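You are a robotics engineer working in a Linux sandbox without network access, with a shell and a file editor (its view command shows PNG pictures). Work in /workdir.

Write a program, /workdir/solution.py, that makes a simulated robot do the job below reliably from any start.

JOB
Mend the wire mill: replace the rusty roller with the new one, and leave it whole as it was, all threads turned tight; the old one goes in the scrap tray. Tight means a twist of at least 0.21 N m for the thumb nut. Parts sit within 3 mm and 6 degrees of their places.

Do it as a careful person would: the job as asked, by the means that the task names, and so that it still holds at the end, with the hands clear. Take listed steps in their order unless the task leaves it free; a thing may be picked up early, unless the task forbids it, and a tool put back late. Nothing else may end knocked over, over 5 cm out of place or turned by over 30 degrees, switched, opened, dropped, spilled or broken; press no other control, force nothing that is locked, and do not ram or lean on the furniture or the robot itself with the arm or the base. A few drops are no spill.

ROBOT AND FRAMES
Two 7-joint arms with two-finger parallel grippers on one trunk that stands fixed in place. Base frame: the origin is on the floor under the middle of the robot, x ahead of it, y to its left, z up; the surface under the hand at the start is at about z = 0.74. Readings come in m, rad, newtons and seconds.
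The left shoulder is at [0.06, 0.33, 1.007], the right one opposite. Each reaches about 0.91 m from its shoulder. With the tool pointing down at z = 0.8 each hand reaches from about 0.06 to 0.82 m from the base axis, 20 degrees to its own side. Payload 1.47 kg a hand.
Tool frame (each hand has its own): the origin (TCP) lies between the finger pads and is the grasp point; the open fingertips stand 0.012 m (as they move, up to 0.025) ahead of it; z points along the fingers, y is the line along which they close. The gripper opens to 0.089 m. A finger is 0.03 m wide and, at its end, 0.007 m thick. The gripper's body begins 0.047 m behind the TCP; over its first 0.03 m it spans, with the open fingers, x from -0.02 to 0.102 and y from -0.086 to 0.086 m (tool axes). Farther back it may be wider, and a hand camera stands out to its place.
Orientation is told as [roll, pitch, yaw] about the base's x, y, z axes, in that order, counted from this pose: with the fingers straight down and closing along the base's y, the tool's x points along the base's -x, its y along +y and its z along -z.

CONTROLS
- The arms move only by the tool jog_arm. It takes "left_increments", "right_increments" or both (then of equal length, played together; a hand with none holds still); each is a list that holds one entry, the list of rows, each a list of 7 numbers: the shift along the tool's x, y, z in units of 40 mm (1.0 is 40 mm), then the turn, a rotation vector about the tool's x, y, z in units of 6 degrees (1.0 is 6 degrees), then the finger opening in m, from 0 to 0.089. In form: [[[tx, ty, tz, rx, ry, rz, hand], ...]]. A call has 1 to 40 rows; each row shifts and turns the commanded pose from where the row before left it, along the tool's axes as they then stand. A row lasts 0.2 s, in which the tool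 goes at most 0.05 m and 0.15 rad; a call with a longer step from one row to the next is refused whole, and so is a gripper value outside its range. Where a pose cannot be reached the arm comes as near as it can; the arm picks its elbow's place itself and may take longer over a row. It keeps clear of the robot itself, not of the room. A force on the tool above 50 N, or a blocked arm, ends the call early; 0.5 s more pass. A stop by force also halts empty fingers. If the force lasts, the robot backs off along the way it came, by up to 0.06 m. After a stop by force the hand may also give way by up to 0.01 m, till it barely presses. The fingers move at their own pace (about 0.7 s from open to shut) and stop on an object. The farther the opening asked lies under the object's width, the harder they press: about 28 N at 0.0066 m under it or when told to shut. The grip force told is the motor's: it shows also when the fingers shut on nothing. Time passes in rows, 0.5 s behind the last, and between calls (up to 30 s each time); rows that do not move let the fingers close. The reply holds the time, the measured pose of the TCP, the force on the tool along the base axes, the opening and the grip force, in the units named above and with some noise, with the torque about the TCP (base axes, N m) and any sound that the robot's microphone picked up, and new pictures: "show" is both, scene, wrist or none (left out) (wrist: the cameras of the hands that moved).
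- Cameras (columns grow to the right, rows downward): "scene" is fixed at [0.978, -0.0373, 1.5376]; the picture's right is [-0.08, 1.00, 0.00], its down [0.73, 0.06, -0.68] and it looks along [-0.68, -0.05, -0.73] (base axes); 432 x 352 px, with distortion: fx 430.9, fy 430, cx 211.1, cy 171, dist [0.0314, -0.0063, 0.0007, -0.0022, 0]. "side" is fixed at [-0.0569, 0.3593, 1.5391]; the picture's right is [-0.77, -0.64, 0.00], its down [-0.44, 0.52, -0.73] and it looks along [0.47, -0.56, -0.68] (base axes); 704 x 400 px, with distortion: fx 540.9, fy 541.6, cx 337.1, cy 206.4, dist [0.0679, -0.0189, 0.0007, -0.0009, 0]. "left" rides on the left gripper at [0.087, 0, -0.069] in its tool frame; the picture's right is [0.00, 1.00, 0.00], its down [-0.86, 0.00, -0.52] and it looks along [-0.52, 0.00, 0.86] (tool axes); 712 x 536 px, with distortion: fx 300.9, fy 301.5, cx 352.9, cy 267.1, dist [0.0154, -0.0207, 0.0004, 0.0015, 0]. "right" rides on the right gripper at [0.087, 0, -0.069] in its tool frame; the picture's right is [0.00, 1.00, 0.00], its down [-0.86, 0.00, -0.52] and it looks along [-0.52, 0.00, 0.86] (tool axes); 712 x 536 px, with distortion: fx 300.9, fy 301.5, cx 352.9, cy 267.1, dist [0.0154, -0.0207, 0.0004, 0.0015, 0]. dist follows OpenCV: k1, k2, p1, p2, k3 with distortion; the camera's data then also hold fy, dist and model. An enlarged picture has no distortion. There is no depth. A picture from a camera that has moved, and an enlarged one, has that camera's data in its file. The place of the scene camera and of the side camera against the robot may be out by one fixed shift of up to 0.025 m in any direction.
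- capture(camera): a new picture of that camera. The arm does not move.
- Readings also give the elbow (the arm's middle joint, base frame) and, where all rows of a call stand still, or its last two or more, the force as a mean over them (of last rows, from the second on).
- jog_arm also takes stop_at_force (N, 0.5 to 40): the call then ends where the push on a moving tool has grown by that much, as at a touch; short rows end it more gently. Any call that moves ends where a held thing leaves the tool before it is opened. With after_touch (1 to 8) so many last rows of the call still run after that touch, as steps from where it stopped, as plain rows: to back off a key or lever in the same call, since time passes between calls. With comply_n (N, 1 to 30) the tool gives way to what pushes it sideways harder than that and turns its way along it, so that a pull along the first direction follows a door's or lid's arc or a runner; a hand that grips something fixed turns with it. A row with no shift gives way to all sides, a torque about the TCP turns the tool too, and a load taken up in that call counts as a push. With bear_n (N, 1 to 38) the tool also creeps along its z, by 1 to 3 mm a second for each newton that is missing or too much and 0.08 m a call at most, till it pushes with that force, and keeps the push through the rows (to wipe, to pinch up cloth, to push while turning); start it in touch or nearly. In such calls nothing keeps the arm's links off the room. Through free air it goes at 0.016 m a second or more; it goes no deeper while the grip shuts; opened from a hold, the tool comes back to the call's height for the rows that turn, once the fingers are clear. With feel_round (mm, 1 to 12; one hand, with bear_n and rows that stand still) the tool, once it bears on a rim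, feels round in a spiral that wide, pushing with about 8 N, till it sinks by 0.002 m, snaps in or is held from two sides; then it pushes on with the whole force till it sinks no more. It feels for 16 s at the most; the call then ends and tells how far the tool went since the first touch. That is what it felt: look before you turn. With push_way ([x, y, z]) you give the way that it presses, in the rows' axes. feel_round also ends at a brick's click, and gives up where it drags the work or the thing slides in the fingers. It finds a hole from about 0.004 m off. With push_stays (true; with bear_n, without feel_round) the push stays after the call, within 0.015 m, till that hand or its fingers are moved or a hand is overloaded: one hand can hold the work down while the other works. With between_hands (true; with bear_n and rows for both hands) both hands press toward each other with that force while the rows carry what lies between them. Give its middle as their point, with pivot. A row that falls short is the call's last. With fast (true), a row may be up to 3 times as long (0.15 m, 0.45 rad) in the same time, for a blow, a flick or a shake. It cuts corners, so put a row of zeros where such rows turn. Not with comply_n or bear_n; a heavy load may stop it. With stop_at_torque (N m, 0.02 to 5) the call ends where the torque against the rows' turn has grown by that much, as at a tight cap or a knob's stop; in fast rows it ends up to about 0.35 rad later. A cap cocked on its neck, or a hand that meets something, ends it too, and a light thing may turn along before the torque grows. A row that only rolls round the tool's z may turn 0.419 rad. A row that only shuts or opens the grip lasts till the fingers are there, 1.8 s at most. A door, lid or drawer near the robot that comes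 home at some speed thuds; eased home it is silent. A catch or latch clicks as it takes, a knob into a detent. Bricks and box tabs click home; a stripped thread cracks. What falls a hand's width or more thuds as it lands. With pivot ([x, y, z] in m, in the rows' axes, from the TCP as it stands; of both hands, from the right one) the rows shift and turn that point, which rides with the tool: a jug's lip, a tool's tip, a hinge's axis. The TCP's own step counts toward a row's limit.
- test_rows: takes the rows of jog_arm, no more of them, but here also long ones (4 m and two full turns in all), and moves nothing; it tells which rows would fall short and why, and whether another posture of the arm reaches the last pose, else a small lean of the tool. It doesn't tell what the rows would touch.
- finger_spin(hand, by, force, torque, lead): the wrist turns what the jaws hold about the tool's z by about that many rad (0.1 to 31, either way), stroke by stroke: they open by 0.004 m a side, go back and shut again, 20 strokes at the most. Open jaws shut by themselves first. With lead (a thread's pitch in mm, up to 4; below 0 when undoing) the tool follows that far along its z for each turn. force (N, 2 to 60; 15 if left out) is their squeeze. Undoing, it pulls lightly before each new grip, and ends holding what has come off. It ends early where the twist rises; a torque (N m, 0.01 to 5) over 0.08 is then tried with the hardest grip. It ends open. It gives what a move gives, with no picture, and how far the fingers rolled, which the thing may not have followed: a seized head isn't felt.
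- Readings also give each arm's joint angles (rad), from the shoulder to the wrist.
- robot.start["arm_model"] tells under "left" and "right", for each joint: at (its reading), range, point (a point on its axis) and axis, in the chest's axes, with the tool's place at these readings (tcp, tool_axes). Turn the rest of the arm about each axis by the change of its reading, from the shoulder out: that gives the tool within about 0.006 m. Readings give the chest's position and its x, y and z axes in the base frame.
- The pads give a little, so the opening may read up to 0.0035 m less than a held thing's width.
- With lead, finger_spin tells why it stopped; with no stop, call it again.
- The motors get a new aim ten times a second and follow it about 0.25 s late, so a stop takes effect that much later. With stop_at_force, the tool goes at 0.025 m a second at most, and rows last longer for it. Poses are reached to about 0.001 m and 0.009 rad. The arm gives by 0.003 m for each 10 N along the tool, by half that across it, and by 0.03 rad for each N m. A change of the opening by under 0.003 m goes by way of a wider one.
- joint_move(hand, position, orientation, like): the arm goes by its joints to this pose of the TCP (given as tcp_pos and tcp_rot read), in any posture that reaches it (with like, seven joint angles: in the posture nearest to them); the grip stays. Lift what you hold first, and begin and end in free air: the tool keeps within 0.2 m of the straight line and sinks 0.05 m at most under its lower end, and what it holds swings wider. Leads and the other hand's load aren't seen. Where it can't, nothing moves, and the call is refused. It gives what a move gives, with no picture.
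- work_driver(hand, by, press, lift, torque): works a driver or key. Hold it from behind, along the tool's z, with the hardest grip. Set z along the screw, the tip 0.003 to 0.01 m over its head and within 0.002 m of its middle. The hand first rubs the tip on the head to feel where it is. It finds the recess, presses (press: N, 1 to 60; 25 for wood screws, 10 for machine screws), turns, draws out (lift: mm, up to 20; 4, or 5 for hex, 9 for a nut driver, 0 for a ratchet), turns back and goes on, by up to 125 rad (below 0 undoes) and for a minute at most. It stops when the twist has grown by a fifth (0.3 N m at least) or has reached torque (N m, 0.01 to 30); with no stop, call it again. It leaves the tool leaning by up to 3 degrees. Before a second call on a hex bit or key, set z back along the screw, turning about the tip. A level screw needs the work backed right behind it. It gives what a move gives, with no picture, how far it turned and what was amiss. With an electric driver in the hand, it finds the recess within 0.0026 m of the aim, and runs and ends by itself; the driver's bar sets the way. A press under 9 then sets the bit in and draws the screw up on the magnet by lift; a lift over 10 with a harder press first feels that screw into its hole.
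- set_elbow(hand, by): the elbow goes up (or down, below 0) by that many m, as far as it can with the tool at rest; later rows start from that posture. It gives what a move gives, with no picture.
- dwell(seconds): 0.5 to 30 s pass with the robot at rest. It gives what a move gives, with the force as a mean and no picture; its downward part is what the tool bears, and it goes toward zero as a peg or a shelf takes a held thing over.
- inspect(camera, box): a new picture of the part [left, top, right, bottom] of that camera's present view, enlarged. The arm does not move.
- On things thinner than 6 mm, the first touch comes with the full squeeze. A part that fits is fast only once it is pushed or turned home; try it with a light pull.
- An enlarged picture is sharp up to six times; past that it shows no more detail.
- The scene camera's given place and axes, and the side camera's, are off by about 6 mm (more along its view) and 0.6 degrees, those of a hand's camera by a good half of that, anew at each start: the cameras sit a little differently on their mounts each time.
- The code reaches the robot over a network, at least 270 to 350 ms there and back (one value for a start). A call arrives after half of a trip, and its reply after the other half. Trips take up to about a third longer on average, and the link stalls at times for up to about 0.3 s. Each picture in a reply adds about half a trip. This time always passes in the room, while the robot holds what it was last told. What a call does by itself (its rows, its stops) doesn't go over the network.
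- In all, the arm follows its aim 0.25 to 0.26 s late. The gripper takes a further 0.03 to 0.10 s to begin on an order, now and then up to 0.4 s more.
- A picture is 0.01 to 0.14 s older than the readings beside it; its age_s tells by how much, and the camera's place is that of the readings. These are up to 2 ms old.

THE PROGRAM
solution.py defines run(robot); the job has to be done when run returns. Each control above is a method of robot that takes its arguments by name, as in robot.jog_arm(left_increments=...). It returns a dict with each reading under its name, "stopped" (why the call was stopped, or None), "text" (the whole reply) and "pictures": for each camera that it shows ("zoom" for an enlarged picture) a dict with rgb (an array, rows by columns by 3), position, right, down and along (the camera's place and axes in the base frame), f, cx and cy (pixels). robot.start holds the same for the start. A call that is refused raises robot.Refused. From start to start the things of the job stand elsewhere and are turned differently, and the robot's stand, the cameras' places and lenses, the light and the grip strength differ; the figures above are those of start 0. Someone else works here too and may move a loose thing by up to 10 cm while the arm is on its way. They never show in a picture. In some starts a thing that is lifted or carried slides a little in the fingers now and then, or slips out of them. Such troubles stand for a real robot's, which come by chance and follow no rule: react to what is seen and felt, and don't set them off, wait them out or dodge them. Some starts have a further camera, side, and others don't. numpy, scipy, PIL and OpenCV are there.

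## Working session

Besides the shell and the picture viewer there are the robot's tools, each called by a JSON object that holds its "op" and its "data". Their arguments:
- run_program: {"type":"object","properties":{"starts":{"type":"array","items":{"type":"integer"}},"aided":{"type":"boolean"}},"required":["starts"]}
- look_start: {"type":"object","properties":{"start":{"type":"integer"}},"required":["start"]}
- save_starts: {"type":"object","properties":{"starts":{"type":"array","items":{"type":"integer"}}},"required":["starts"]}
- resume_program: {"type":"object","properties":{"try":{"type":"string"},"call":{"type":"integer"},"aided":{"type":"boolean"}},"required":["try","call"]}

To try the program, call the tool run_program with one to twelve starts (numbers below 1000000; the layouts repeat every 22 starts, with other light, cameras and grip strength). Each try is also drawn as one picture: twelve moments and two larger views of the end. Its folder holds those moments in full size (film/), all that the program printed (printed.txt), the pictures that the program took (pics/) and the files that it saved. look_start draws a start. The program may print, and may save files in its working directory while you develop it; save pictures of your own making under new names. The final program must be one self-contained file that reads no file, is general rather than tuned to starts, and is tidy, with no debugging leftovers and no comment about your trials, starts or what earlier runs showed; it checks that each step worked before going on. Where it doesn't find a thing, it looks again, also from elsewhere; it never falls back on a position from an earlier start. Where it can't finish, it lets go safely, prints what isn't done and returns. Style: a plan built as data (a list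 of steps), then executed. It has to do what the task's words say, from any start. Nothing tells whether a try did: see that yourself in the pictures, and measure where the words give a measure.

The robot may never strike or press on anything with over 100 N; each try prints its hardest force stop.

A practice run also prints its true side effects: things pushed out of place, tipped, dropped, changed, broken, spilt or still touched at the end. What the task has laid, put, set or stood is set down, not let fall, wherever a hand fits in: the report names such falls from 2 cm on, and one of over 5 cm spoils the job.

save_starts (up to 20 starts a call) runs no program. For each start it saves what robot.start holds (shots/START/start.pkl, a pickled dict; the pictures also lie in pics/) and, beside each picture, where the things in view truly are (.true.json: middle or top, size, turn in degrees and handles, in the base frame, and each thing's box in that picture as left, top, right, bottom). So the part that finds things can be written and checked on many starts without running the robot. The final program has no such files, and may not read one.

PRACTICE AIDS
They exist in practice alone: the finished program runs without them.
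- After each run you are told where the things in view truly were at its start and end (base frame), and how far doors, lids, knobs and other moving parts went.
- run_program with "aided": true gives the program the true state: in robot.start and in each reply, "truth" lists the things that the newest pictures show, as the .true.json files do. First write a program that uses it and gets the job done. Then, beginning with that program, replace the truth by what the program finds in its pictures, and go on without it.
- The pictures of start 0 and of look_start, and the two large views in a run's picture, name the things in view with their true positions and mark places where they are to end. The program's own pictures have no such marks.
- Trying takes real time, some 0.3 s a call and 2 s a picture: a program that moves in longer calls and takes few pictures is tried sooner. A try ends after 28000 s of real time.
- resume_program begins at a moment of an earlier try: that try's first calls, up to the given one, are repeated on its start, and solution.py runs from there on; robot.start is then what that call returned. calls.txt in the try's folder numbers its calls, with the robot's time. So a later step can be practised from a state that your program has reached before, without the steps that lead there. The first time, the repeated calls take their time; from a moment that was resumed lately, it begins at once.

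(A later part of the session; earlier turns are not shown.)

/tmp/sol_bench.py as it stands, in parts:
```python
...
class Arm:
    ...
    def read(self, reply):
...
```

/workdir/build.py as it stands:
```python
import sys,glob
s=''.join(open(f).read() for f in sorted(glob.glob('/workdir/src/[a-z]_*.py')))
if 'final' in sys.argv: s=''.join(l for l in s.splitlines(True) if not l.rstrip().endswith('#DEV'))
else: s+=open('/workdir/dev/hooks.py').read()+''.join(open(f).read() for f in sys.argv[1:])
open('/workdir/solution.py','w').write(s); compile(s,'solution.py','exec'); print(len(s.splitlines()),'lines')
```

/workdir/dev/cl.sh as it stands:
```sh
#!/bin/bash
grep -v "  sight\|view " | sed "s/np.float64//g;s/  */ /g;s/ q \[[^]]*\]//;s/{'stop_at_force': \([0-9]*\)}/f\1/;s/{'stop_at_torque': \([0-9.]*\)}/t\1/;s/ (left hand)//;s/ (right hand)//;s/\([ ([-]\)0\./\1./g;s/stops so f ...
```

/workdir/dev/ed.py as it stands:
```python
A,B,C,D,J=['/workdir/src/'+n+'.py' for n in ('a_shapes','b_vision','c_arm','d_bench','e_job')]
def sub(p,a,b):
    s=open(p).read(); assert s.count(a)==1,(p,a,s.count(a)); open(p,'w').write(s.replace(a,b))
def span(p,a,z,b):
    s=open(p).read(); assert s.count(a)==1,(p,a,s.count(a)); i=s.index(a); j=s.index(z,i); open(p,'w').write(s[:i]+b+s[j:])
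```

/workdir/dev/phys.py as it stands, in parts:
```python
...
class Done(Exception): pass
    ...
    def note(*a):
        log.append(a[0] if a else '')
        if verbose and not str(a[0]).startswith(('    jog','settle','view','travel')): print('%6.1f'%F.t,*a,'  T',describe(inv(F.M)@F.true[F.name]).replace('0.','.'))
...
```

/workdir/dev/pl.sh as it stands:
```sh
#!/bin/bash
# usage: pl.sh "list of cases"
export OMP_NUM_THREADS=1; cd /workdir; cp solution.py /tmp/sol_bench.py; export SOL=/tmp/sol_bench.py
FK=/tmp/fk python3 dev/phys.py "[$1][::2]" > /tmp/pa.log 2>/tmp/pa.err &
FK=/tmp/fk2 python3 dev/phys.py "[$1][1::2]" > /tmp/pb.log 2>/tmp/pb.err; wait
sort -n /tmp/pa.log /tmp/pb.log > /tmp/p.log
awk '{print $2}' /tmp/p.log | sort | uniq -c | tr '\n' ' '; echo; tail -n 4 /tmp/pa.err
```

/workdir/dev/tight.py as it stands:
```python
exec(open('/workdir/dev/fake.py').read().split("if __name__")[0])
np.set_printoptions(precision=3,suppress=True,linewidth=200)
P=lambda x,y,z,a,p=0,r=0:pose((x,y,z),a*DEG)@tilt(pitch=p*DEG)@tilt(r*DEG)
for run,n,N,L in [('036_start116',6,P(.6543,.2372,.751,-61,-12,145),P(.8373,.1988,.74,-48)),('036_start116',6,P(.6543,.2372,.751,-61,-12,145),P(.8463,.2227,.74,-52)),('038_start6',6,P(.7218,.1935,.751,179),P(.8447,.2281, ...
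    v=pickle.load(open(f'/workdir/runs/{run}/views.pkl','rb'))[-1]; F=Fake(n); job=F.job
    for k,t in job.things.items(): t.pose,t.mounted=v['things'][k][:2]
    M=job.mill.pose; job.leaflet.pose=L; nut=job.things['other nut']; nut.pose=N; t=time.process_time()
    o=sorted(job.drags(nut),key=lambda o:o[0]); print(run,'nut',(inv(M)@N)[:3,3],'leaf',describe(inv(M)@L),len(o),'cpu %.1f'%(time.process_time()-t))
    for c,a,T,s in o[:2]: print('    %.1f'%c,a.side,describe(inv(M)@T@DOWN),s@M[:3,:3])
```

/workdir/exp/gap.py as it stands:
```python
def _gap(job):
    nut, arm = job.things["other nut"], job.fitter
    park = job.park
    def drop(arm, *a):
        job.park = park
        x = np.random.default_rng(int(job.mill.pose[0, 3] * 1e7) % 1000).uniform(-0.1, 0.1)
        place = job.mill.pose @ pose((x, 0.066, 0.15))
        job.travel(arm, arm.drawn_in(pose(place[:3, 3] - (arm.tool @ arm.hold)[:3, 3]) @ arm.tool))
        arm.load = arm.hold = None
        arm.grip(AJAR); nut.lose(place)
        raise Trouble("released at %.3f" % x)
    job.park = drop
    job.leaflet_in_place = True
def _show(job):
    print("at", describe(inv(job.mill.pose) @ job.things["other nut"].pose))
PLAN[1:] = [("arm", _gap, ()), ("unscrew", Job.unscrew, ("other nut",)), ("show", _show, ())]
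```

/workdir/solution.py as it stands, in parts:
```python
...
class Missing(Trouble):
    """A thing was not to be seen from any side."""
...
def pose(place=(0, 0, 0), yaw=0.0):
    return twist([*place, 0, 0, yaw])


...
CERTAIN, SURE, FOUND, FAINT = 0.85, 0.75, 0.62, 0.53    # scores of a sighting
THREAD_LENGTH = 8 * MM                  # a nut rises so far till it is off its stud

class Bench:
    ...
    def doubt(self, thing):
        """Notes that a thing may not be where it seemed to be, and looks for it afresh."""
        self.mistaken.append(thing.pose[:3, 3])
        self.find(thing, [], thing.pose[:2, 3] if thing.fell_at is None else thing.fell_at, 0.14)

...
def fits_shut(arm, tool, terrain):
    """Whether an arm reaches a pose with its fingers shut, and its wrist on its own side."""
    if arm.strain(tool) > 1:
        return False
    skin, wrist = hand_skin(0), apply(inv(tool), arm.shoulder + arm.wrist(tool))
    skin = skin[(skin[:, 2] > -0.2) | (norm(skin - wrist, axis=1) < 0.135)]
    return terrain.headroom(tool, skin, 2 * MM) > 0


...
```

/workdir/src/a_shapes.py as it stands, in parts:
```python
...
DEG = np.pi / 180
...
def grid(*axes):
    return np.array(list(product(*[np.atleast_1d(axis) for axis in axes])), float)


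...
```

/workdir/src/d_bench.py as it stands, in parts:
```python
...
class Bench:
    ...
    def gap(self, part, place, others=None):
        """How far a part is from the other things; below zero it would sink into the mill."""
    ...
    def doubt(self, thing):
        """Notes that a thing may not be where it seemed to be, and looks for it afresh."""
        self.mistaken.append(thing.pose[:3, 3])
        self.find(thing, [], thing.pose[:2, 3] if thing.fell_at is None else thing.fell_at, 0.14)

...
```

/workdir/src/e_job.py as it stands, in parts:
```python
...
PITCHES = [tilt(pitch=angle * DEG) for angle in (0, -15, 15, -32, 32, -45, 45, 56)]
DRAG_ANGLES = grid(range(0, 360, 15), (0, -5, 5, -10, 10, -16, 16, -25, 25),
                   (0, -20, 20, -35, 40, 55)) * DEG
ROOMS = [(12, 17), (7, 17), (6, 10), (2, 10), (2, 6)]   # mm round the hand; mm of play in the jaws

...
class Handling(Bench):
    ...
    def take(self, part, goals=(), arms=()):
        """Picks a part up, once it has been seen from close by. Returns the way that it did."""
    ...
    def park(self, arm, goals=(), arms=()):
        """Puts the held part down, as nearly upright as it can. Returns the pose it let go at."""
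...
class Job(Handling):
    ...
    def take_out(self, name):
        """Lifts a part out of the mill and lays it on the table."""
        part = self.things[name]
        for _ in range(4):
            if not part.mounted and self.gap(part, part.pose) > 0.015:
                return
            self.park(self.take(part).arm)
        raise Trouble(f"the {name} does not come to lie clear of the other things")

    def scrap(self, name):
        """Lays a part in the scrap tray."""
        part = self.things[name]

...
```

```bash
cd /workdir && python3 - <<'E'
exec(open('/workdir/dev/ed.py').read())
sub(J,'''DRAG_ANGLES = grid(range(0, 360, 15), (0, -5, 5, -10, 10, -16, 16, -25, 25),
                   (0, -20, 20, -35, 40, 55)) * DEG
''','''DRAG_ANGLES = grid(range(0, 360, 15), range(-24, 25, 4), (0, -20, 20, -35, 40, 55)) * DEG
''')
sub(J,'''        """Lifts a part out of the mill and lays it on the table."""
        part = self.things[name]
        for _ in range(4):
            if not part.mounted and self.gap(part, part.pose) > 0.015:
                return
            self.park(self.take(part).arm)
''','''        """Lifts a part out of the mill and lays it on the table.

        A part that has fallen clear may stay where it is, unless its sighting is in doubt.
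        """
        part = self.things[name]
        for _ in range(4):
            if not (part.mounted or self.mistaken) and self.gap(part, part.pose) > 0.015:
                return
            arm, self.mistaken = self.take(part).arm, []
            self.park(arm)
''')
E
python3 build.py; python3 dev/tight.py; python3 build.py exp/gap.py
```

```text
2307 lines
036_start116 nut [-0.076  0.061  0.011] leaf (0.0802 0.1628 0.0000 y-3 p0 r0) 1 cpu 1.5
    4.1 left (-0.0829 0.0611 0.0514 y-144 p52 r27) [-0.046 -0.019  0.   ]
036_start116 nut [-0.076  0.061  0.011] leaf (0.0697 0.1861 0.0000 y-7 p0 r0) 46 cpu 1.7
    1.9 left (-0.0657 0.0606 0.0537 y-176 p20 r13) [-0.05  0.    0.  ]
    2.0 left (-0.0662 0.0603 0.0536 y-174 p19 r17) [-0.046  0.019  0.   ]
038_start6 nut [0.004 0.077 0.011] leaf (0.0665 0.1887 -0.0000 y-5 p0 r0) 1 cpu 1.2
    2.0 left (0.0101 0.0748 0.0420 y-180 p-0 r8) [-0.05 -0.    0.  ]
038_start20 nut [0.019 0.065 0.011] leaf (-0.0291 0.1987 -0.0000 y9 p0 r0) 15 cpu 1.6
    2.9 right (0.0134 0.0664 0.0421 y180 p-0 r16) [ 0.05  0.   -0.  ]
    3.0 right (0.0134 0.0682 0.0420 y180 p-0 r20) [ 0.05  0.   -0.  ]
038_start28 nut [-0.025  0.066  0.012] leaf (0.0809 0.1788 0.0000 y-9 p0 r0) 4 cpu 1.4
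    2.8 left (-0.0191 0.0667 0.0506 y180 p-0 r16) [-0.05 -0.    0.  ]
    3.2 left (-0.0242 0.0695 0.0535 y-164 p37 r25) [-0.05 -0.    0.  ]
2323 lines
```

{"op": "run_program", "data": {"starts": [6,20,28,50], "aided": true}}

```text
start 6: the program ran to its end; ended at 383 s after 126 calls; force stops 0; side effects: none; picture: runs/039_start6/film.png
truly, at the start (base frame, m): new roller middle [0.54, 0.078, 0.755], turned -89.0 degrees; grooved roller middle [0.668, 0.138, 0.846], turned -45.0 degrees; mill bridge middle [0.665, 0.141, 0.869], turned -45.0 degrees; thumb nut middle [0.609, 0.197, 0.885], turned -45.0 degrees; thumb nut middle [0.721, 0.086, 0.885], turned -45.0 degrees; rusty roller middle [0.668, 0.138, 0.815], turned -45.0 degrees; scrap top [0.728, -0.113, 0.744], turned -45.0 degrees
truly, at the end (base frame, m): new roller middle [0.54, 0.078, 0.755], turned -89.0 degrees; grooved roller middle [0.668, 0.138, 0.846], turned -45.0 degrees; mill bridge middle [0.665, 0.141, 0.869], turned -45.0 degrees; thumb nut middle [0.572, 0.291, 0.748], turned 33.0 degrees; thumb nut middle [0.721, 0.086, 0.885], turned -45.0 degrees; rusty roller middle [0.668, 0.138, 0.815], turned -45.0 degrees; scrap top [0.728, -0.113, 0.744], turned -45.0 degrees
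An attempt to unscrew failed: released at -0.018.
An attempt to unscrew failed: no hand could get at the other nut.
An attempt to unscrew failed: no hand could get at the other nut.
An attempt to unscrew failed: no hand could get at the other nut.
at (-0.1714 0.0394 0.0110 y-74 p0 r-0)
The mill is mended.
sim time 382.6 calls 126 cpu 110

start 20: the program ran to its end; ended at 312 s after 117 calls; force stops 0; side effects: none; picture: runs/039_start20/film.png
truly, at the start (base frame, m): new roller middle [0.45, -0.228, 0.755], turned 89.0 degrees; grooved roller middle [0.52, -0.425, 0.846], turned -90.0 degrees; mill bridge middle [0.52, -0.42, 0.869], turned -90.0 degrees; thumb nut middle [0.52, -0.341, 0.885], turned -90.0 degrees; thumb nut middle [0.52, -0.499, 0.885], turned -90.0 degrees; rusty roller middle [0.52, -0.425, 0.815], turned -90.0 degrees; scrap top [0.385, -0.645, 0.744], turned -90.0 degrees
truly, at the end (base frame, m): new roller middle [0.45, -0.228, 0.755], turned 89.0 degrees; grooved roller middle [0.52, -0.425, 0.846], turned -90.0 degrees; mill bridge middle [0.52, -0.42, 0.869], turned -90.0 degrees; thumb nut middle [0.575, -0.61, 0.748], turned -119.0 degrees; thumb nut middle [0.52, -0.499, 0.885], turned -90.0 degrees; rusty roller middle [0.52, -0.425, 0.815], turned -90.0 degrees; scrap top [0.385, -0.645, 0.744], turned -90.0 degrees; scrap tray middle [0.385, -0.645, 0.752], turned -90.0 degrees
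An attempt to unscrew failed: released at -0.009.
at (0.1902 0.0548 0.0109 y105 p-0 r0)
The mill is mended.
sim time 311.3 calls 117 cpu 54

start 28: the program ran to its end; ended at 1473 s after 299 calls; force stops 0; side effects: none; picture: runs/039_start28/film.png
truly, at the start (base frame, m): new roller middle [0.539, 0.078, 0.755], turned -89.0 degrees; grooved roller middle [0.668, 0.138, 0.846], turned -45.0 degrees; mill bridge middle [0.665, 0.142, 0.869], turned -45.0 degrees; thumb nut middle [0.609, 0.197, 0.885], turned -45.0 degrees; thumb nut middle [0.721, 0.086, 0.885], turned -45.0 degrees; rusty roller middle [0.668, 0.138, 0.815], turned -45.0 degrees; scrap top [0.728, -0.113, 0.744], turned -45.0 degrees
truly, at the end (base frame, m): new roller middle [0.508, 0.306, 0.755], turned -104.0 degrees; grooved roller middle [0.668, 0.138, 0.846], turned -45.0 degrees; mill bridge middle [0.665, 0.141, 0.869], turned -45.0 degrees; thumb nut middle [0.743, 0.148, 0.755], turned 138.0 degrees; thumb nut middle [0.721, 0.086, 0.885], turned -45.0 degrees; rusty roller middle [0.668, 0.138, 0.815], turned -45.0 degrees; scrap top [0.728, -0.113, 0.744], turned -45.0 degrees; wire mill leaflet middle [0.85, 0.225, 0.873], turned -50.0 degrees
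An attempt to unscrew failed: released at 0.075.
An attempt to unscrew failed: no hand could get at the other nut.
An attempt to unscrew failed: no hand could get at the other nut.
An attempt to unscrew failed: no hand could get at the other nut.
An attempt to unscrew failed: no hand could get at the other nut.
An attempt to unscrew failed: no hand could get at the other nut.
CAPPED
sim time 1471.8 calls 299 cpu 605

start 50: the program ran to its end; ended at 312 s after 119 calls; force stops 0; side effects: none; picture: runs/039_start50/film.png
truly, at the start (base frame, m): new roller middle [0.539, 0.078, 0.755], turned -89.0 degrees; grooved roller middle [0.668, 0.138, 0.846], turned -45.0 degrees; mill bridge middle [0.665, 0.142, 0.869], turned -45.0 degrees; thumb nut middle [0.609, 0.197, 0.885], turned -45.0 degrees; thumb nut middle [0.721, 0.086, 0.885], turned -45.0 degrees; rusty roller middle [0.668, 0.138, 0.815], turned -45.0 degrees; scrap top [0.728, -0.113, 0.744], turned -45.0 degrees
truly, at the end (base frame, m): new roller middle [0.539, 0.078, 0.755], turned -89.0 degrees; grooved roller middle [0.668, 0.138, 0.846], turned -45.0 degrees; mill bridge middle [0.665, 0.141, 0.869], turned -45.0 degrees; thumb nut middle [0.572, 0.294, 0.755], turned 7.0 degrees; thumb nut middle [0.721, 0.086, 0.885], turned -45.0 degrees; rusty roller middle [0.668, 0.138, 0.815], turned -45.0 degrees; scrap top [0.728, -0.113, 0.744], turned -45.0 degrees
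An attempt to unscrew failed: released at -0.035.
at (-0.1717 0.0403 0.0150 y51 p0 r90)
The mill is mended.
sim time 312.2 calls 119 cpu 50
```

```bash
cd /workdir; grep "push [lr]\| drag \|search other nut 0.[6-9]\|search other nut 1\|TROUBLE\| way [a-z ]*(" runs/039_start28/log.txt | W=110 dev/cl.sh | awk '!/search/ || ++n%3==0' | head -70
```

```text
 132.6 #50 TROUBLE unscrew released at .075
 140.8 #52 push left (-.0250 -.0744 .1307 y121 p-13 r-8)
 179.6 #64 search other nut .78 (.7408 .1462 .7663 y-44 p-0 r87)
 179.6 #64 TROUBLE unscrew no hand could get at the other nut
 251.2 #75 search other nut .67 (.5486 .0300 .7872 y-40 p2 r-15)
 262.7 #77 TROUBLE unscrew no hand could get at the other nut
 326.0 #87 search other nut .63 (.3865 .3791 .7532 y-102 p-23 r35)
 340.8 #89 TROUBLE unscrew no hand could get at the other nut
 405.6 #99 search other nut .71 (.7420 .1505 .7668 y139 p-0 r86)
 405.6 #99 TROUBLE unscrew no hand could get at the other nut
 405.6 #99 drag other nut left (.7533 .1490 .8103 y158 p18 r25) [-.035 .035 . ]
 632.9 #136 search other nut .61 (.5473 .0321 .7877 y-41 p-2 r20)
 672.2 #143 TROUBLE unscrew no hand could get at the other nut
 672.2 #143 way other nut ('left', 'cost 22.09', np.False_, (.041), '(.7309 .2630 .8727 y-151 p44 r-18)')
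 800.2 #166 search other nut .67 (.5494 .0329 .7877 y-40 p1 r-19)
 830.1 #170 way other nut ('left', 'cost 4.59', np.False_, (.048), '(.5494 .0329 .8042 y-132 p0 r0)')
1005.0 #199 way other nut ('left', 'cost 5.53', np.False_, (.048), '(.4935 .4959 .7740 y137 p-0 r-0)')
1020.7 #203 search other nut .60 (.4998 .6013 .7520 y-129 p-3 r-34)
1058.9 #209 way new roller ('left', 'cost 4.46', np.False_, (.047), '(.5388 .0829 .7718 y91 p0 r0)')
1074.5 #212 way new roller ('left', 'cost 3.46', np.False_, (.047), '(.5390 .0835 .7718 y91 p-0 r0)')
1097.3 #225 way other nut ('left', 'cost 4.42', np.False_, (.048), '(.5360 .0200 .7675 y105 p-0 r0)')
1213.3 #246 search other nut .87 (.4735 .0901 .7513 y-80 p0 r-3)
1213.3 #246 way new roller ('left', 'cost 4.50', np.False_, (.047), '(.4759 .1523 .7718 y91 p-0 r0)')
1227.4 #249 way new roller ('left', 'cost 3.49', np.False_, (.047), '(.4761 .1529 .7718 y91 p-0 r0)')
1250.0 #261 way other nut ('left', 'cost 4.44', np.False_, (.048), '(.4735 .0901 .7678 y-172 p-0 r-0)')
1358.5 #280 way other nut ('left', 'cost 7.55', np.False_, (.048), '(.5053 -.0200 .7680 y152 p56 r-0)')
1411.1 #291 search other nut .66 (.5137 -.0359 .7552 y-118 p-0 r90)
```

```bash
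cd /workdir && python3 - <<'E'
exec(open('/workdir/dev/ed.py').read())
sub(D,'''        self.mistaken.append(thing.pose[:3, 3])
''','''        if len(self.mistaken) >= DOUBTS:
            raise Missing(f"the {thing.name} is nowhere within reach")
        self.mistaken.append(thing.pose[:3, 3])
''')
sub(D,'''THREAD_LENGTH = ''','''DOUBTS = 10                             # sightings that come to nothing, till a search is given up
THREAD_LENGTH = ''')
E
python3 build.py; timeout 200 dev/pl.sh $(cut -d, -f1-30 /tmp/hard.txt); pkill -f dev/phys.py; sort -n /tmp/pa.log /tmp/pb.log | grep -v " ok " | cut -c1-200; cat /tmp/pa.log /tmp/pb.log | wc -l; grep -o "hard [0-9]*" /tmp/pa.log /tmp/pb.log | sort -k2 -n | tail -2
python3 build.py final; grep -c "note(\|note_\|DEV" solution.py; awk 'length>100' solution.py; python3 - <<'E'
import ast,re,collections,builtins
s=open('/workdir/solution.py').read(); t=ast.parse(s); c=collections.Counter(re.findall(r'\w+',s))
d={n.name for n in ast.walk(t) if isinstance(n,(ast.FunctionDef,ast.ClassDef))}|{n.id for n in ast.walk(t) if isinstance(n,ast.Name) and isinstance(n.ctx,ast.Store)}|{(a.asname or a.name) for n in ast.walk(t) if isinstance(n,(ast.Import,ast.ImportFrom)) for a in n.names}|{n.arg for n in ast.walk(t) if isinstance(n,ast.arg)}|{n.name for n in ast.walk(t) if isinstance(n,ast.ExceptHandler)}
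print('unused',[n for n in d if n and c[n]<2]); print('undefined',{n.id for n in ast.walk(t) if isinstance(n,ast.Name)}-d-set(dir(builtins)))
E
sed -n '/    def make_room/,/    def depth/p' solution.py; sed -n 1,22p solution.py
```

```text
2310 lines
29
/tmp/pb.log:hard 28
/tmp/pa.log:hard 29
2223 lines
0
unused []
undefined set()
    def make_room(self, part):
        """Lays aside a loose part that crowds this one; if there is none, drags this one away.

        The leaflet is only moved as a last resort, and only once.
        """
        for other in self.standing(part):
            if (other in self.parts and not other.mounted and not self.in_tray(other)
                    and self.gap(part, part.pose, [other]) < 0.02 and self.can_take(other)):
                return self.park(self.take(other).arm)
        if part.mounted:
            raise Trouble(f"the way to the {part.name} is blocked")
        cost, *drag = min(self.drags(part), key=lambda option: option[0], default=[np.inf])
        if cost > 6 and self.leaflet_in_place and self.gap(part, part.pose, [self.leaflet]) < 0.03:
            return self.push_leaflet(part)
        if not drag:
            self.doubt(part)
            raise Trouble(f"no hand could get at the {part.name}")
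        return self.drag(part, *drag)

    def pushes(self, part):
        """Yields the cost, the arm and the tool's pose before the leaflet for ways to push it."""
        terrain, tips = self.terrain(), on_leaflet(range(-200, 201, 25), (60, 90, 120))
        for arm, tip, yaw in product(self.arms, tips * MM, (60, 90, 120, 240, 270, 300)):
            tool = (self.leaflet.pose @ pose(tip - (0, 28 * MM, 0)) @ tilt(15 * DEG)
                    @ pose((0, 0, FINGER_TIP), yaw * DEG) @ DOWN)
            if all(fits_shut(arm, arm.behind(tool, back), terrain) for back in (0, HOVER / 2)):
                yield apart(tool, part.pose) + tip[2] + 0.1 * arm.strain(tool), arm, tool

    def push_leaflet(self, part):
        """Slides the leaflet a little way back from a part that it hems in."""
        self.leaflet_in_place = False
        _, arm, tool = min(self.pushes(part), key=lambda option: option[0], default=[None] * 3)
        if arm is None:
            return
        place = self.leaflet.pose
        self.travel(arm, arm.behind(tool, HOVER))
        arm.grip(0.0)
        if self.reach_in(arm, tool):
            arm.feel(pose((18 * MM + LEAFLET_PUSH) * place[:3, 1]) @ tool, 10)
            # A push off its middle partly slides the leaflet, and partly turns it.
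            pushed, lever = max(apart(arm.tool, tool) - 18 * MM, 0), (inv(place) @ tool)[0, 3]
            turn = pushed * lever / (lever ** 2 + LEAFLET_GYRATION ** 2)
            self.leaflet.pose = place @ pose((0, pushed - turn * lever, 0), turn)
            arm.follow([tool], 5 * MM)
        arm.follow([arm.behind(tool, HOVER)], 0.025)
        arm.grip(OPEN)
        part.fell_at = part.pose[:2, 3]
        self.find(part, [], part.fell_at, 0.14)

    def drags(self, part):
        """Yields the cost, the arm, the tool's pose and the shift for ways to drag a part."""
        terrain, skin = self.terrain(part), apply(part.pose, part.shape.skin)
        ends = [] if part.shape is NUT else apply(part.pose, part.shape.core[[0, -1]])
        tops = [(x, y, skin[norm(skin[:, :2] - (x, y), axis=1) < 16 * MM, 2].max())
                for x, y, _ in (part.pose[:3, 3], *ends)]
        shifts = []
        for shift in ring(0.05, 0, 16):
            path = np.concatenate([skin + shift * share for share in (0.2, 0.4, 0.7, 1)])
            rubbing = np.mean(terrain.heights(path) > path[:, 2] + 2 * MM)
            crowding = np.mean([terrain.heights(skin + shift, margin) > TABLE_HEIGHT + MM
                                for margin in (0.006, 0.018, 0.03)])
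            overhang = self.outside(skin + shift, 0.03).max()
            shifts.append((20 * rubbing + 2 * crowding + 20 * overhang, shift))
        shifts.sort(key=lambda option: option[0])
        for arm, top, (yaw, roll, pitch) in product(self.arms, tops, DRAG_ANGLES):
            tool = (pose(top, heading(self.mill.pose) + yaw) @ tilt(roll) @ tilt(pitch=pitch)
                    @ pose((-14 * MM * np.sign(pitch), 6 * MM * np.sign(roll), FINGER_TIP)) @ DOWN)
            if all(fits_shut(arm, tool @ pose((0, 0, -back)), terrain) for back in (0, HOVER / 2)):
                effort = (arm.strain(tool) + abs(pitch) + 2 * abs(roll) + self.misgiving(tool)
                          + (top != tops[0]) + (pitch < 0))
                for cost, shift in shifts[:5]:
                    path = [pose(shift * share) @ tool for share in (-0.12, 0.4, 0.88)]
                    if all(fits_shut(arm, stage, terrain) for stage in path):
                        yield cost + effort, arm, path[0], shift
                        break

    def drag(self, part, arm, tool, shift):
        """Presses the shut fingertips on a part that they cannot grip, and draws it free."""
        before = part.pose
        self.failed.append(tool)
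        cramped = self.terrain().headroom(arm.behind(tool, HOVER), hand_skin(OPEN), 6 * MM) < 0
        opening = 0.0 if cramped else OPEN
        if (not self.approach(arm, part, inv(before) @ tool, opening)
                or norm(part.pose[:3, 3] - before[:3, 3]) > 6 * MM):
            self.failed.pop()
            return
        tool = pose(part.pose[:3, 3] - before[:3, 3]) @ tool
        arm.grip(0.0)
        if self.reach_in(arm, raised(tool, 8 * MM)) and arm.feel(raised(tool, -8 * MM), 3, 2 * MM):
            arm.follow([raised(arm.tool, -(3 if part.shape is NUT else 5) * MM)])
            for _ in range(4):
                rest = (tool - arm.tool)[:3, 3] * (1, 1, 0) + shift
                if not arm.follow([pose(rest) @ arm.tool], 5 * MM, stop_at_force=15):
                    break
                arm.follow([raised(arm.tool, 2.5 * MM)])
            part.pose = pose((arm.tool - tool)[:3, 3] * (1, 1, 0)) @ part.pose
        part.fell_at = part.pose[:2, 3]
        arm.follow([arm.behind(arm.tool, height) for height in (0.01, HOVER)], 0.025)
        arm.grip(opening)
        self.follow_up(part, self.look(arm))

    def depth(self, part, place):
"""Mend the wire mill: swap the rusty roller for the new one and screw the mill together again.

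The hand cameras find the things by fitting their known shapes to the pictures. PLAN, at the
end of the file, lists the steps of the job; each is checked, and tried again if it failed.
"""
import copy
import math
from collections import namedtuple
from contextlib import suppress
from functools import cached_property, lru_cache, partial
from itertools import chain, compress, product

import cv2
import numpy as np
from numpy.linalg import inv, norm
from scipy.ndimage import map_coordinates, maximum_filter1d
from scipy.spatial import ConvexHull
from scipy.spatial.transform import Rotation

MM = 0.001
DEG = np.pi / 180
TURN = 2 * np.pi
```

```bash
cd /workdir && python3 - <<'E'
exec(open('/workdir/dev/ed.py').read())
sub(J,'''    """Whether an arm reaches a pose with its fingers shut, and its wrist on its own side."""
''','''    """Whether an arm has the reach and the room for a pose, with its fingers shut.

    The wrist counts only on that side of the hand where it then stands out.
    """
''')
E
python3 build.py final && cp solution.py dev/final_c.py && rm -rf src_v8 && cp -r src src_v8 && md5sum solution.py
```

```text
2226 lines
64f4ddfc4a9a1d23e0fa5efdcaa870e1  solution.py
```

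{"op": "run_program", "data": {"starts": [124,125,126,127,128,129,130,131,132,133,134,135], "aided": false}}

```text
start 124: the program ran to its end; ended at 880 s after 419 calls; force stops 0; side effects: none; picture: runs/040_start124/film.png
truly, at the start (base frame, m): new roller middle [0.432, 0.216, 0.755], turned 180.0 degrees; grooved roller middle [0.668, 0.138, 0.846], turned -45.0 degrees; mill bridge middle [0.665, 0.141, 0.869], turned -45.0 degrees; thumb nut middle [0.609, 0.197, 0.885], turned -45.0 degrees; thumb nut middle [0.721, 0.086, 0.885], turned -45.0 degrees; rusty roller middle [0.668, 0.138, 0.815], turned -45.0 degrees; scrap top [0.728, -0.113, 0.744], turned -45.0 degrees
truly, at the end (base frame, m): new roller middle [0.668, 0.137, 0.815], turned -45.0 degrees; grooved roller middle [0.669, 0.138, 0.845], turned -45.0 degrees; mill bridge middle [0.666, 0.141, 0.868], turned -45.0 degrees; thumb nut middle [0.609, 0.197, 0.885], turned 49.0 degrees; thumb nut middle [0.721, 0.086, 0.885], turned 119.0 degrees; rusty roller middle [0.727, -0.111, 0.759], turned 135.0 degrees; scrap top [0.728, -0.113, 0.744], turned -45.0 degrees
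The other nut bears 0.35 N m.
The crank-side nut bears 0.35 N m.
The mill is mended.

start 125: the program ran to its end; ended at 802 s after 385 calls; force stops 0; side effects: none; picture: runs/040_start125/film.png
truly, at the start (base frame, m): new roller middle [0.576, 0.072, 0.755], turned -23.0 degrees; grooved roller middle [0.668, 0.138, 0.846], turned -45.0 degrees; mill bridge middle [0.665, 0.142, 0.869], turned -45.0 degrees; thumb nut middle [0.609, 0.197, 0.885], turned -45.0 degrees; thumb nut middle [0.721, 0.086, 0.885], turned -45.0 degrees; rusty roller middle [0.668, 0.138, 0.815], turned -45.0 degrees; scrap top [0.728, -0.113, 0.744], turned -45.0 degrees
truly, at the end (base frame, m): new roller middle [0.669, 0.138, 0.815], turned -45.0 degrees; grooved roller middle [0.667, 0.139, 0.845], turned -45.0 degrees; mill bridge middle [0.664, 0.142, 0.868], turned -45.0 degrees; thumb nut middle [0.609, 0.197, 0.885], turned 123.0 degrees; thumb nut middle [0.721, 0.086, 0.885], turned 59.0 degrees; rusty roller middle [0.733, -0.116, 0.759], turned -44.0 degrees; scrap top [0.728, -0.113, 0.744], turned -45.0 degrees
The other nut bears 0.35 N m.
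The crank-side nut bears 0.43 N m.
The mill is mended.

start 126: the program ran to its end; ended at 971 s after 440 calls; force stops 0; side effects: none; picture: runs/040_start126/film.png
truly, at the start (base frame, m): new roller middle [0.547, 0.244, 0.755], turned 167.0 degrees; grooved roller middle [0.62, -0.025, 0.846], turned -90.0 degrees; mill bridge middle [0.62, -0.02, 0.869], turned -90.0 degrees; thumb nut middle [0.62, 0.059, 0.885], turned -90.0 degrees; thumb nut middle [0.62, -0.099, 0.885], turned -90.0 degrees; rusty roller middle [0.62, -0.025, 0.815], turned -90.0 degrees; scrap top [0.485, -0.245, 0.744], turned -90.0 degrees; scrap tray middle [0.485, -0.245, 0.752], turned -90.0 degrees
truly, at the end (base frame, m): new roller middle [0.62, -0.026, 0.815], turned -90.0 degrees; grooved roller middle [0.62, -0.026, 0.845], turned -90.0 degrees; mill bridge middle [0.62, -0.02, 0.868], turned -90.0 degrees; thumb nut middle [0.62, 0.059, 0.885], turned 4.0 degrees; thumb nut middle [0.62, -0.099, 0.885], turned -21.0 degrees; rusty roller middle [0.485, -0.25, 0.759], turned -90.0 degrees; scrap top [0.485, -0.245, 0.744], turned -90.0 degrees; scrap tray middle [0.485, -0.245, 0.752], turned -90.0 degrees
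An attempt to take out the grooved roller failed: the grooved roller slipped out of the right hand.
An attempt to put in the new roller failed: the new roller slipped out of the left hand.
The other nut bears 0.47 N m.
The crank-side nut bears 0.37 N m.
The mill is mended.

start 127: the program ran to its end; ended at 785 s after 404 calls; force stops 0; side effects: none; picture: runs/040_start127/film.png
truly, at the start (base frame, m): new roller middle [0.534, 0.061, 0.755], turned 93.0 degrees; grooved roller middle [0.668, -0.074, 0.846], turned -45.0 degrees; mill bridge middle [0.665, -0.071, 0.869], turned -45.0 degrees; thumb nut middle [0.609, -0.015, 0.885], turned -45.0 degrees; thumb nut middle [0.721, -0.126, 0.885], turned -45.0 degrees; rusty roller middle [0.668, -0.074, 0.815], turned -45.0 degrees; scrap top [0.728, -0.325, 0.744], turned -45.0 degrees
truly, at the end (base frame, m): new roller middle [0.667, -0.074, 0.815], turned -45.0 degrees; grooved roller middle [0.668, -0.074, 0.845], turned -45.0 degrees; mill bridge middle [0.665, -0.07, 0.868], turned -45.0 degrees; thumb nut middle [0.609, -0.015, 0.885], turned 97.0 degrees; thumb nut middle [0.721, -0.126, 0.885], turned 104.0 degrees; rusty roller middle [0.732, -0.329, 0.759], turned -45.0 degrees; scrap top [0.728, -0.325, 0.744], turned -45.0 degrees
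The other nut bears 0.34 N m.
The crank-side nut bears 0.33 N m.
The mill is mended.

start 128: the program ran to its end; ended at 1238 s after 544 calls; force stops 0; side effects: none; picture: runs/040_start128/film.png
truly, at the start (base frame, m): new roller middle [0.441, 0.124, 0.755], turned 24.0 degrees; grooved roller middle [0.668, 0.138, 0.846], turned -45.0 degrees; mill bridge middle [0.665, 0.141, 0.869], turned -45.0 degrees; thumb nut middle [0.609, 0.197, 0.885], turned -45.0 degrees; thumb nut middle [0.721, 0.086, 0.885], turned -45.0 degrees; rusty roller middle [0.668, 0.138, 0.815], turned -45.0 degrees; scrap top [0.728, -0.113, 0.744], turned -45.0 degrees
truly, at the end (base frame, m): new roller middle [0.668, 0.139, 0.815], turned -45.0 degrees; grooved roller middle [0.668, 0.138, 0.845], turned -45.0 degrees; mill bridge middle [0.665, 0.142, 0.868], turned -45.0 degrees; thumb nut middle [0.609, 0.197, 0.885], turned 55.0 degrees; thumb nut middle [0.721, 0.086, 0.885], turned -30.0 degrees; rusty roller middle [0.725, -0.109, 0.759], turned 135.0 degrees; scrap top [0.728, -0.113, 0.744], turned -45.0 degrees
An attempt to lay the rusty roller in the scrap tray failed: the rusty roller slipped out of the right hand.
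An attempt to put in the new roller failed: the new roller slipped out of the left hand.
An attempt to put in the new roller failed: the new roller slipped out of the left hand.
An attempt to put in the new roller failed: the new roller slipped out of the left hand.
The other nut bears 0.33 N m.
The crank-side nut bears 0.34 N m.
The mill is mended.

start 129: the program ran to its end; ended at 720 s after 368 calls; force stops 0; side effects: none; picture: runs/040_start129/film.png
truly, at the start (base frame, m): new roller middle [0.322, 0.163, 0.755], turned -56.0 degrees; grooved roller middle [0.47, -0.075, 0.846], turned -90.0 degrees; mill bridge middle [0.47, -0.07, 0.869], turned -90.0 degrees; thumb nut middle [0.47, 0.009, 0.885], turned -90.0 degrees; thumb nut middle [0.47, -0.149, 0.885], turned -90.0 degrees; rusty roller middle [0.47, -0.075, 0.815], turned -90.0 degrees; scrap top [0.358, -0.139, 0.744], turned 95.0 degrees; scrap tray middle [0.358, -0.139, 0.752], turned 95.0 degrees; wire mill leaflet middle [0.687, -0.049, 0.873], turned -105.0 degrees
truly, at the end (base frame, m): new roller middle [0.47, -0.075, 0.815], turned -90.0 degrees; grooved roller middle [0.47, -0.075, 0.845], turned -90.0 degrees; mill bridge middle [0.47, -0.071, 0.868], turned -90.0 degrees; thumb nut middle [0.47, 0.009, 0.885], turned 46.0 degrees; thumb nut middle [0.47, -0.149, 0.885], turned 151.0 degrees; rusty roller middle [0.357, -0.143, 0.759], turned -85.0 degrees; scrap top [0.358, -0.139, 0.744], turned 95.0 degrees
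The other nut bears 0.33 N m.
The crank-side nut bears 0.34 N m.
The mill is mended.

start 130: the program ran to its end; ended at 729 s after 349 calls; force stops 0; side effects: none; picture: runs/040_start130/film.png
truly, at the start (base frame, m): new roller middle [0.45, -0.228, 0.755], turned 89.0 degrees; grooved roller middle [0.52, -0.425, 0.846], turned -90.0 degrees; mill bridge middle [0.52, -0.42, 0.869], turned -90.0 degrees; thumb nut middle [0.52, -0.341, 0.885], turned -90.0 degrees; thumb nut middle [0.52, -0.499, 0.885], turned -90.0 degrees; rusty roller middle [0.52, -0.425, 0.815], turned -90.0 degrees; scrap top [0.385, -0.645, 0.744], turned -90.0 degrees
truly, at the end (base frame, m): new roller middle [0.52, -0.424, 0.815], turned -90.0 degrees; grooved roller middle [0.52, -0.425, 0.845], turned -90.0 degrees; mill bridge middle [0.521, -0.42, 0.868], turned -90.0 degrees; thumb nut middle [0.52, -0.341, 0.885], turned 57.0 degrees; thumb nut middle [0.52, -0.499, 0.885], turned 134.0 degrees; rusty roller middle [0.385, -0.65, 0.759], turned -90.0 degrees; scrap top [0.385, -0.645, 0.744], turned -90.0 degrees; scrap tray middle [0.385, -0.645, 0.752], turned -90.0 degrees
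The other nut bears 0.38 N m.
The crank-side nut bears 0.37 N m.
The mill is mended.

start 131: the program ran to its end; ended at 881 s after 414 calls; force stops 0; side effects: none; picture: runs/040_start131/film.png
truly, at the start (base frame, m): new roller middle [0.411, 0.094, 0.755], turned 106.0 degrees; grooved roller middle [0.632, 0.103, 0.846], turned -45.0 degrees; mill bridge middle [0.629, 0.106, 0.869], turned -45.0 degrees; thumb nut middle [0.573, 0.162, 0.885], turned -45.0 degrees; thumb nut middle [0.685, 0.05, 0.885], turned -45.0 degrees; rusty roller middle [0.632, 0.103, 0.815], turned -45.0 degrees; scrap top [0.693, -0.148, 0.744], turned -45.0 degrees
truly, at the end (base frame, m): new roller middle [0.633, 0.103, 0.815], turned -45.0 degrees; grooved roller middle [0.633, 0.103, 0.845], turned -45.0 degrees; mill bridge middle [0.63, 0.106, 0.868], turned -45.0 degrees; thumb nut middle [0.573, 0.162, 0.885], turned 35.0 degrees; thumb nut middle [0.685, 0.05, 0.885], turned 84.0 degrees; rusty roller middle [0.698, -0.151, 0.759], turned -45.0 degrees; scrap top [0.693, -0.148, 0.744], turned -45.0 degrees
The other nut bears 0.41 N m.
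The crank-side nut bears 0.39 N m.
The mill is mended.

start 132: the program ran to its end; ended at 810 s after 397 calls; force stops 0; side effects: none; picture: runs/040_start132/film.png
truly, at the start (base frame, m): new roller middle [0.517, 0.158, 0.755], turned -16.0 degrees; grooved roller middle [0.47, -0.075, 0.846], turned -90.0 degrees; mill bridge middle [0.47, -0.07, 0.869], turned -90.0 degrees; thumb nut middle [0.47, 0.009, 0.885], turned -90.0 degrees; thumb nut middle [0.47, -0.149, 0.885], turned -90.0 degrees; rusty roller middle [0.47, -0.075, 0.815], turned -90.0 degrees; scrap top [0.341, -0.032, 0.744], turned -92.0 degrees; scrap tray middle [0.341, -0.032, 0.752], turned -92.0 degrees; wire mill leaflet middle [0.698, -0.12, 0.873], turned -71.0 degrees
truly, at the end (base frame, m): new roller middle [0.47, -0.074, 0.815], turned -90.0 degrees; grooved roller middle [0.47, -0.075, 0.845], turned -90.0 degrees; mill bridge middle [0.47, -0.07, 0.868], turned -90.0 degrees; thumb nut middle [0.47, 0.009, 0.885], turned 37.0 degrees; thumb nut middle [0.47, -0.149, 0.885], turned 152.0 degrees; rusty roller middle [0.342, -0.035, 0.759], turned -92.0 degrees; scrap top [0.341, -0.032, 0.744], turned -92.0 degrees
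An attempt to unscrew the other nut failed: the other nut slipped out of the right hand.
The other nut bears 0.35 N m.
The crank-side nut bears 0.43 N m.
The mill is mended.

start 133: the program ran to its end; ended at 855 s after 433 calls; force stops 0; side effects: none; picture: runs/040_start133/film.png
truly, at the start (base frame, m): new roller middle [0.525, 0.259, 0.755], turned -5.0 degrees; grooved roller middle [0.633, 0.103, 0.846], turned -45.0 degrees; mill bridge middle [0.629, 0.106, 0.869], turned -45.0 degrees; thumb nut middle [0.573, 0.162, 0.885], turned -45.0 degrees; thumb nut middle [0.685, 0.05, 0.885], turned -45.0 degrees; rusty roller middle [0.633, 0.103, 0.815], turned -45.0 degrees; scrap top [0.693, -0.148, 0.744], turned -45.0 degrees
truly, at the end (base frame, m): new roller middle [0.632, 0.103, 0.815], turned -45.0 degrees; grooved roller middle [0.632, 0.103, 0.845], turned -45.0 degrees; mill bridge middle [0.63, 0.106, 0.868], turned -46.0 degrees; thumb nut middle [0.573, 0.162, 0.885], turned 108.0 degrees; thumb nut middle [0.685, 0.05, 0.885], turned 57.0 degrees; rusty roller middle [0.698, -0.152, 0.759], turned -45.0 degrees; scrap top [0.693, -0.148, 0.744], turned -45.0 degrees
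An attempt to lay the rusty roller in the scrap tray failed: the fingers missed the rusty roller.
The other nut bears 0.34 N m.
The crank-side nut bears 0.39 N m.
The mill is mended.

start 134: the program ran to its end; ended at 964 s after 469 calls; force stops 0; side effects: none; picture: runs/040_start134/film.png
truly, at the start (base frame, m): new roller middle [0.503, -0.147, 0.755], turned 40.0 degrees; grooved roller middle [0.52, -0.325, 0.846], turned -90.0 degrees; mill bridge middle [0.52, -0.32, 0.869], turned -90.0 degrees; thumb nut middle [0.52, -0.241, 0.885], turned -90.0 degrees; thumb nut middle [0.52, -0.399, 0.885], turned -90.0 degrees; rusty roller middle [0.52, -0.325, 0.815], turned -90.0 degrees; scrap top [0.385, -0.545, 0.744], turned -90.0 degrees; scrap tray middle [0.385, -0.545, 0.752], turned -90.0 degrees
truly, at the end (base frame, m): new roller middle [0.52, -0.326, 0.815], turned -90.0 degrees; grooved roller middle [0.52, -0.325, 0.845], turned -90.0 degrees; mill bridge middle [0.52, -0.321, 0.868], turned -90.0 degrees; thumb nut middle [0.52, -0.241, 0.885], turned 124.0 degrees; thumb nut middle [0.52, -0.399, 0.885], turned 158.0 degrees; rusty roller middle [0.384, -0.54, 0.759], turned 90.0 degrees; scrap top [0.385, -0.545, 0.744], turned -90.0 degrees; scrap tray middle [0.385, -0.545, 0.752], turned -90.0 degrees
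An attempt to put back the bridge failed: the bridge slipped out of the right hand.
An attempt to put back the bridge failed: the bridge slipped out of the right hand.
The other nut bears 0.33 N m.
The crank-side nut bears 0.48 N m.
The mill is mended.

start 135: the program ran to its end; ended at 852 s after 425 calls; force stops 0; side effects: none; picture: runs/040_start135/film.png
truly, at the start (base frame, m): new roller middle [0.637, -0.032, 0.755], turned -87.0 degrees; grooved roller middle [0.52, 0.075, 0.846], turned -90.0 degrees; mill bridge middle [0.52, 0.08, 0.869], turned -90.0 degrees; thumb nut middle [0.52, 0.159, 0.885], turned -90.0 degrees; thumb nut middle [0.52, 0.001, 0.885], turned -90.0 degrees; rusty roller middle [0.52, 0.075, 0.815], turned -90.0 degrees; scrap top [0.385, -0.145, 0.744], turned -90.0 degrees; scrap tray middle [0.385, -0.145, 0.752], turned -90.0 degrees
truly, at the end (base frame, m): new roller middle [0.52, 0.075, 0.815], turned -90.0 degrees; grooved roller middle [0.52, 0.075, 0.845], turned -90.0 degrees; mill bridge middle [0.521, 0.079, 0.868], turned -90.0 degrees; thumb nut middle [0.52, 0.159, 0.885], turned 108.0 degrees; thumb nut middle [0.52, 0.001, 0.885], turned -15.0 degrees; rusty roller middle [0.386, -0.151, 0.759], turned -90.0 degrees; scrap top [0.385, -0.145, 0.744], turned -90.0 degrees
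An attempt to screw on the crank-side nut failed: the crank-side nut slipped out of the left hand.
The other nut bears 0.36 N m.
The crank-side nut bears 0.35 N m.
The mill is mended.
```

```bash
cd /workdir && md5sum solution.py dev/final_c.py && wc -l solution.py && ls runs | tail -15 && ls runs/040_start128
```

```text
64f4ddfc4a9a1d23e0fa5efdcaa870e1  solution.py
64f4ddfc4a9a1d23e0fa5efdcaa870e1  dev/final_c.py
2226 solution.py
039_start28
039_start50
039_start6
040_start124
040_start125
040_start126
040_start127
040_start128
040_start129
040_start130
040_start131
040_start132
040_start133
040_start134
040_start135
calls.txt
film
film.png
pics
printed.txt
solution.py
```

```bash
cd /workdir && for s in 124 125 126 127 128 129 130 131 132 133 134 135; do echo "== $s"; cat runs/040_start$s/printed.txt | tail -30; done
```

```text
== 124
The other nut bears 0.35 N m.
The crank-side nut bears 0.35 N m.
The mill is mended.
== 125
The other nut bears 0.35 N m.
The crank-side nut bears 0.43 N m.
The mill is mended.
== 126
An attempt to take out the grooved roller failed: the grooved roller slipped out of the right hand.
An attempt to put in the new roller failed: the new roller slipped out of the left hand.
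The other nut bears 0.47 N m.
The crank-side nut bears 0.37 N m.
The mill is mended.
== 127
The other nut bears 0.34 N m.
The crank-side nut bears 0.33 N m.
The mill is mended.
== 128
An attempt to lay the rusty roller in the scrap tray failed: the rusty roller slipped out of the right hand.
An attempt to put in the new roller failed: the new roller slipped out of the left hand.
An attempt to put in the new roller failed: the new roller slipped out of the left hand.
An attempt to put in the new roller failed: the new roller slipped out of the left hand.
The other nut bears 0.33 N m.
The crank-side nut bears 0.34 N m.
The mill is mended.
== 129
The other nut bears 0.33 N m.
The crank-side nut bears 0.34 N m.
The mill is mended.
== 130
The other nut bears 0.38 N m.
The crank-side nut bears 0.37 N m.
The mill is mended.
== 131
The other nut bears 0.41 N m.
The crank-side nut bears 0.39 N m.
The mill is mended.
== 132
An attempt to unscrew the other nut failed: the other nut slipped out of the right hand.
The other nut bears 0.35 N m.
The crank-side nut bears 0.43 N m.
The mill is mended.
== 133
An attempt to lay the rusty roller in the scrap tray failed: the fingers missed the rusty roller.
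The other nut bears 0.34 N m.
The crank-side nut bears 0.39 N m.
The mill is mended.
== 134
An attempt to put back the bridge failed: the bridge slipped out of the right hand.
An attempt to put back the bridge failed: the bridge slipped out of the right hand.
The other nut bears 0.33 N m.
The crank-side nut bears 0.48 N m.
The mill is mended.
== 135
An attempt to screw on the crank-side nut failed: the crank-side nut slipped out of the left hand.
The other nut bears 0.36 N m.
The crank-side nut bears 0.35 N m.
The mill is mended.
```

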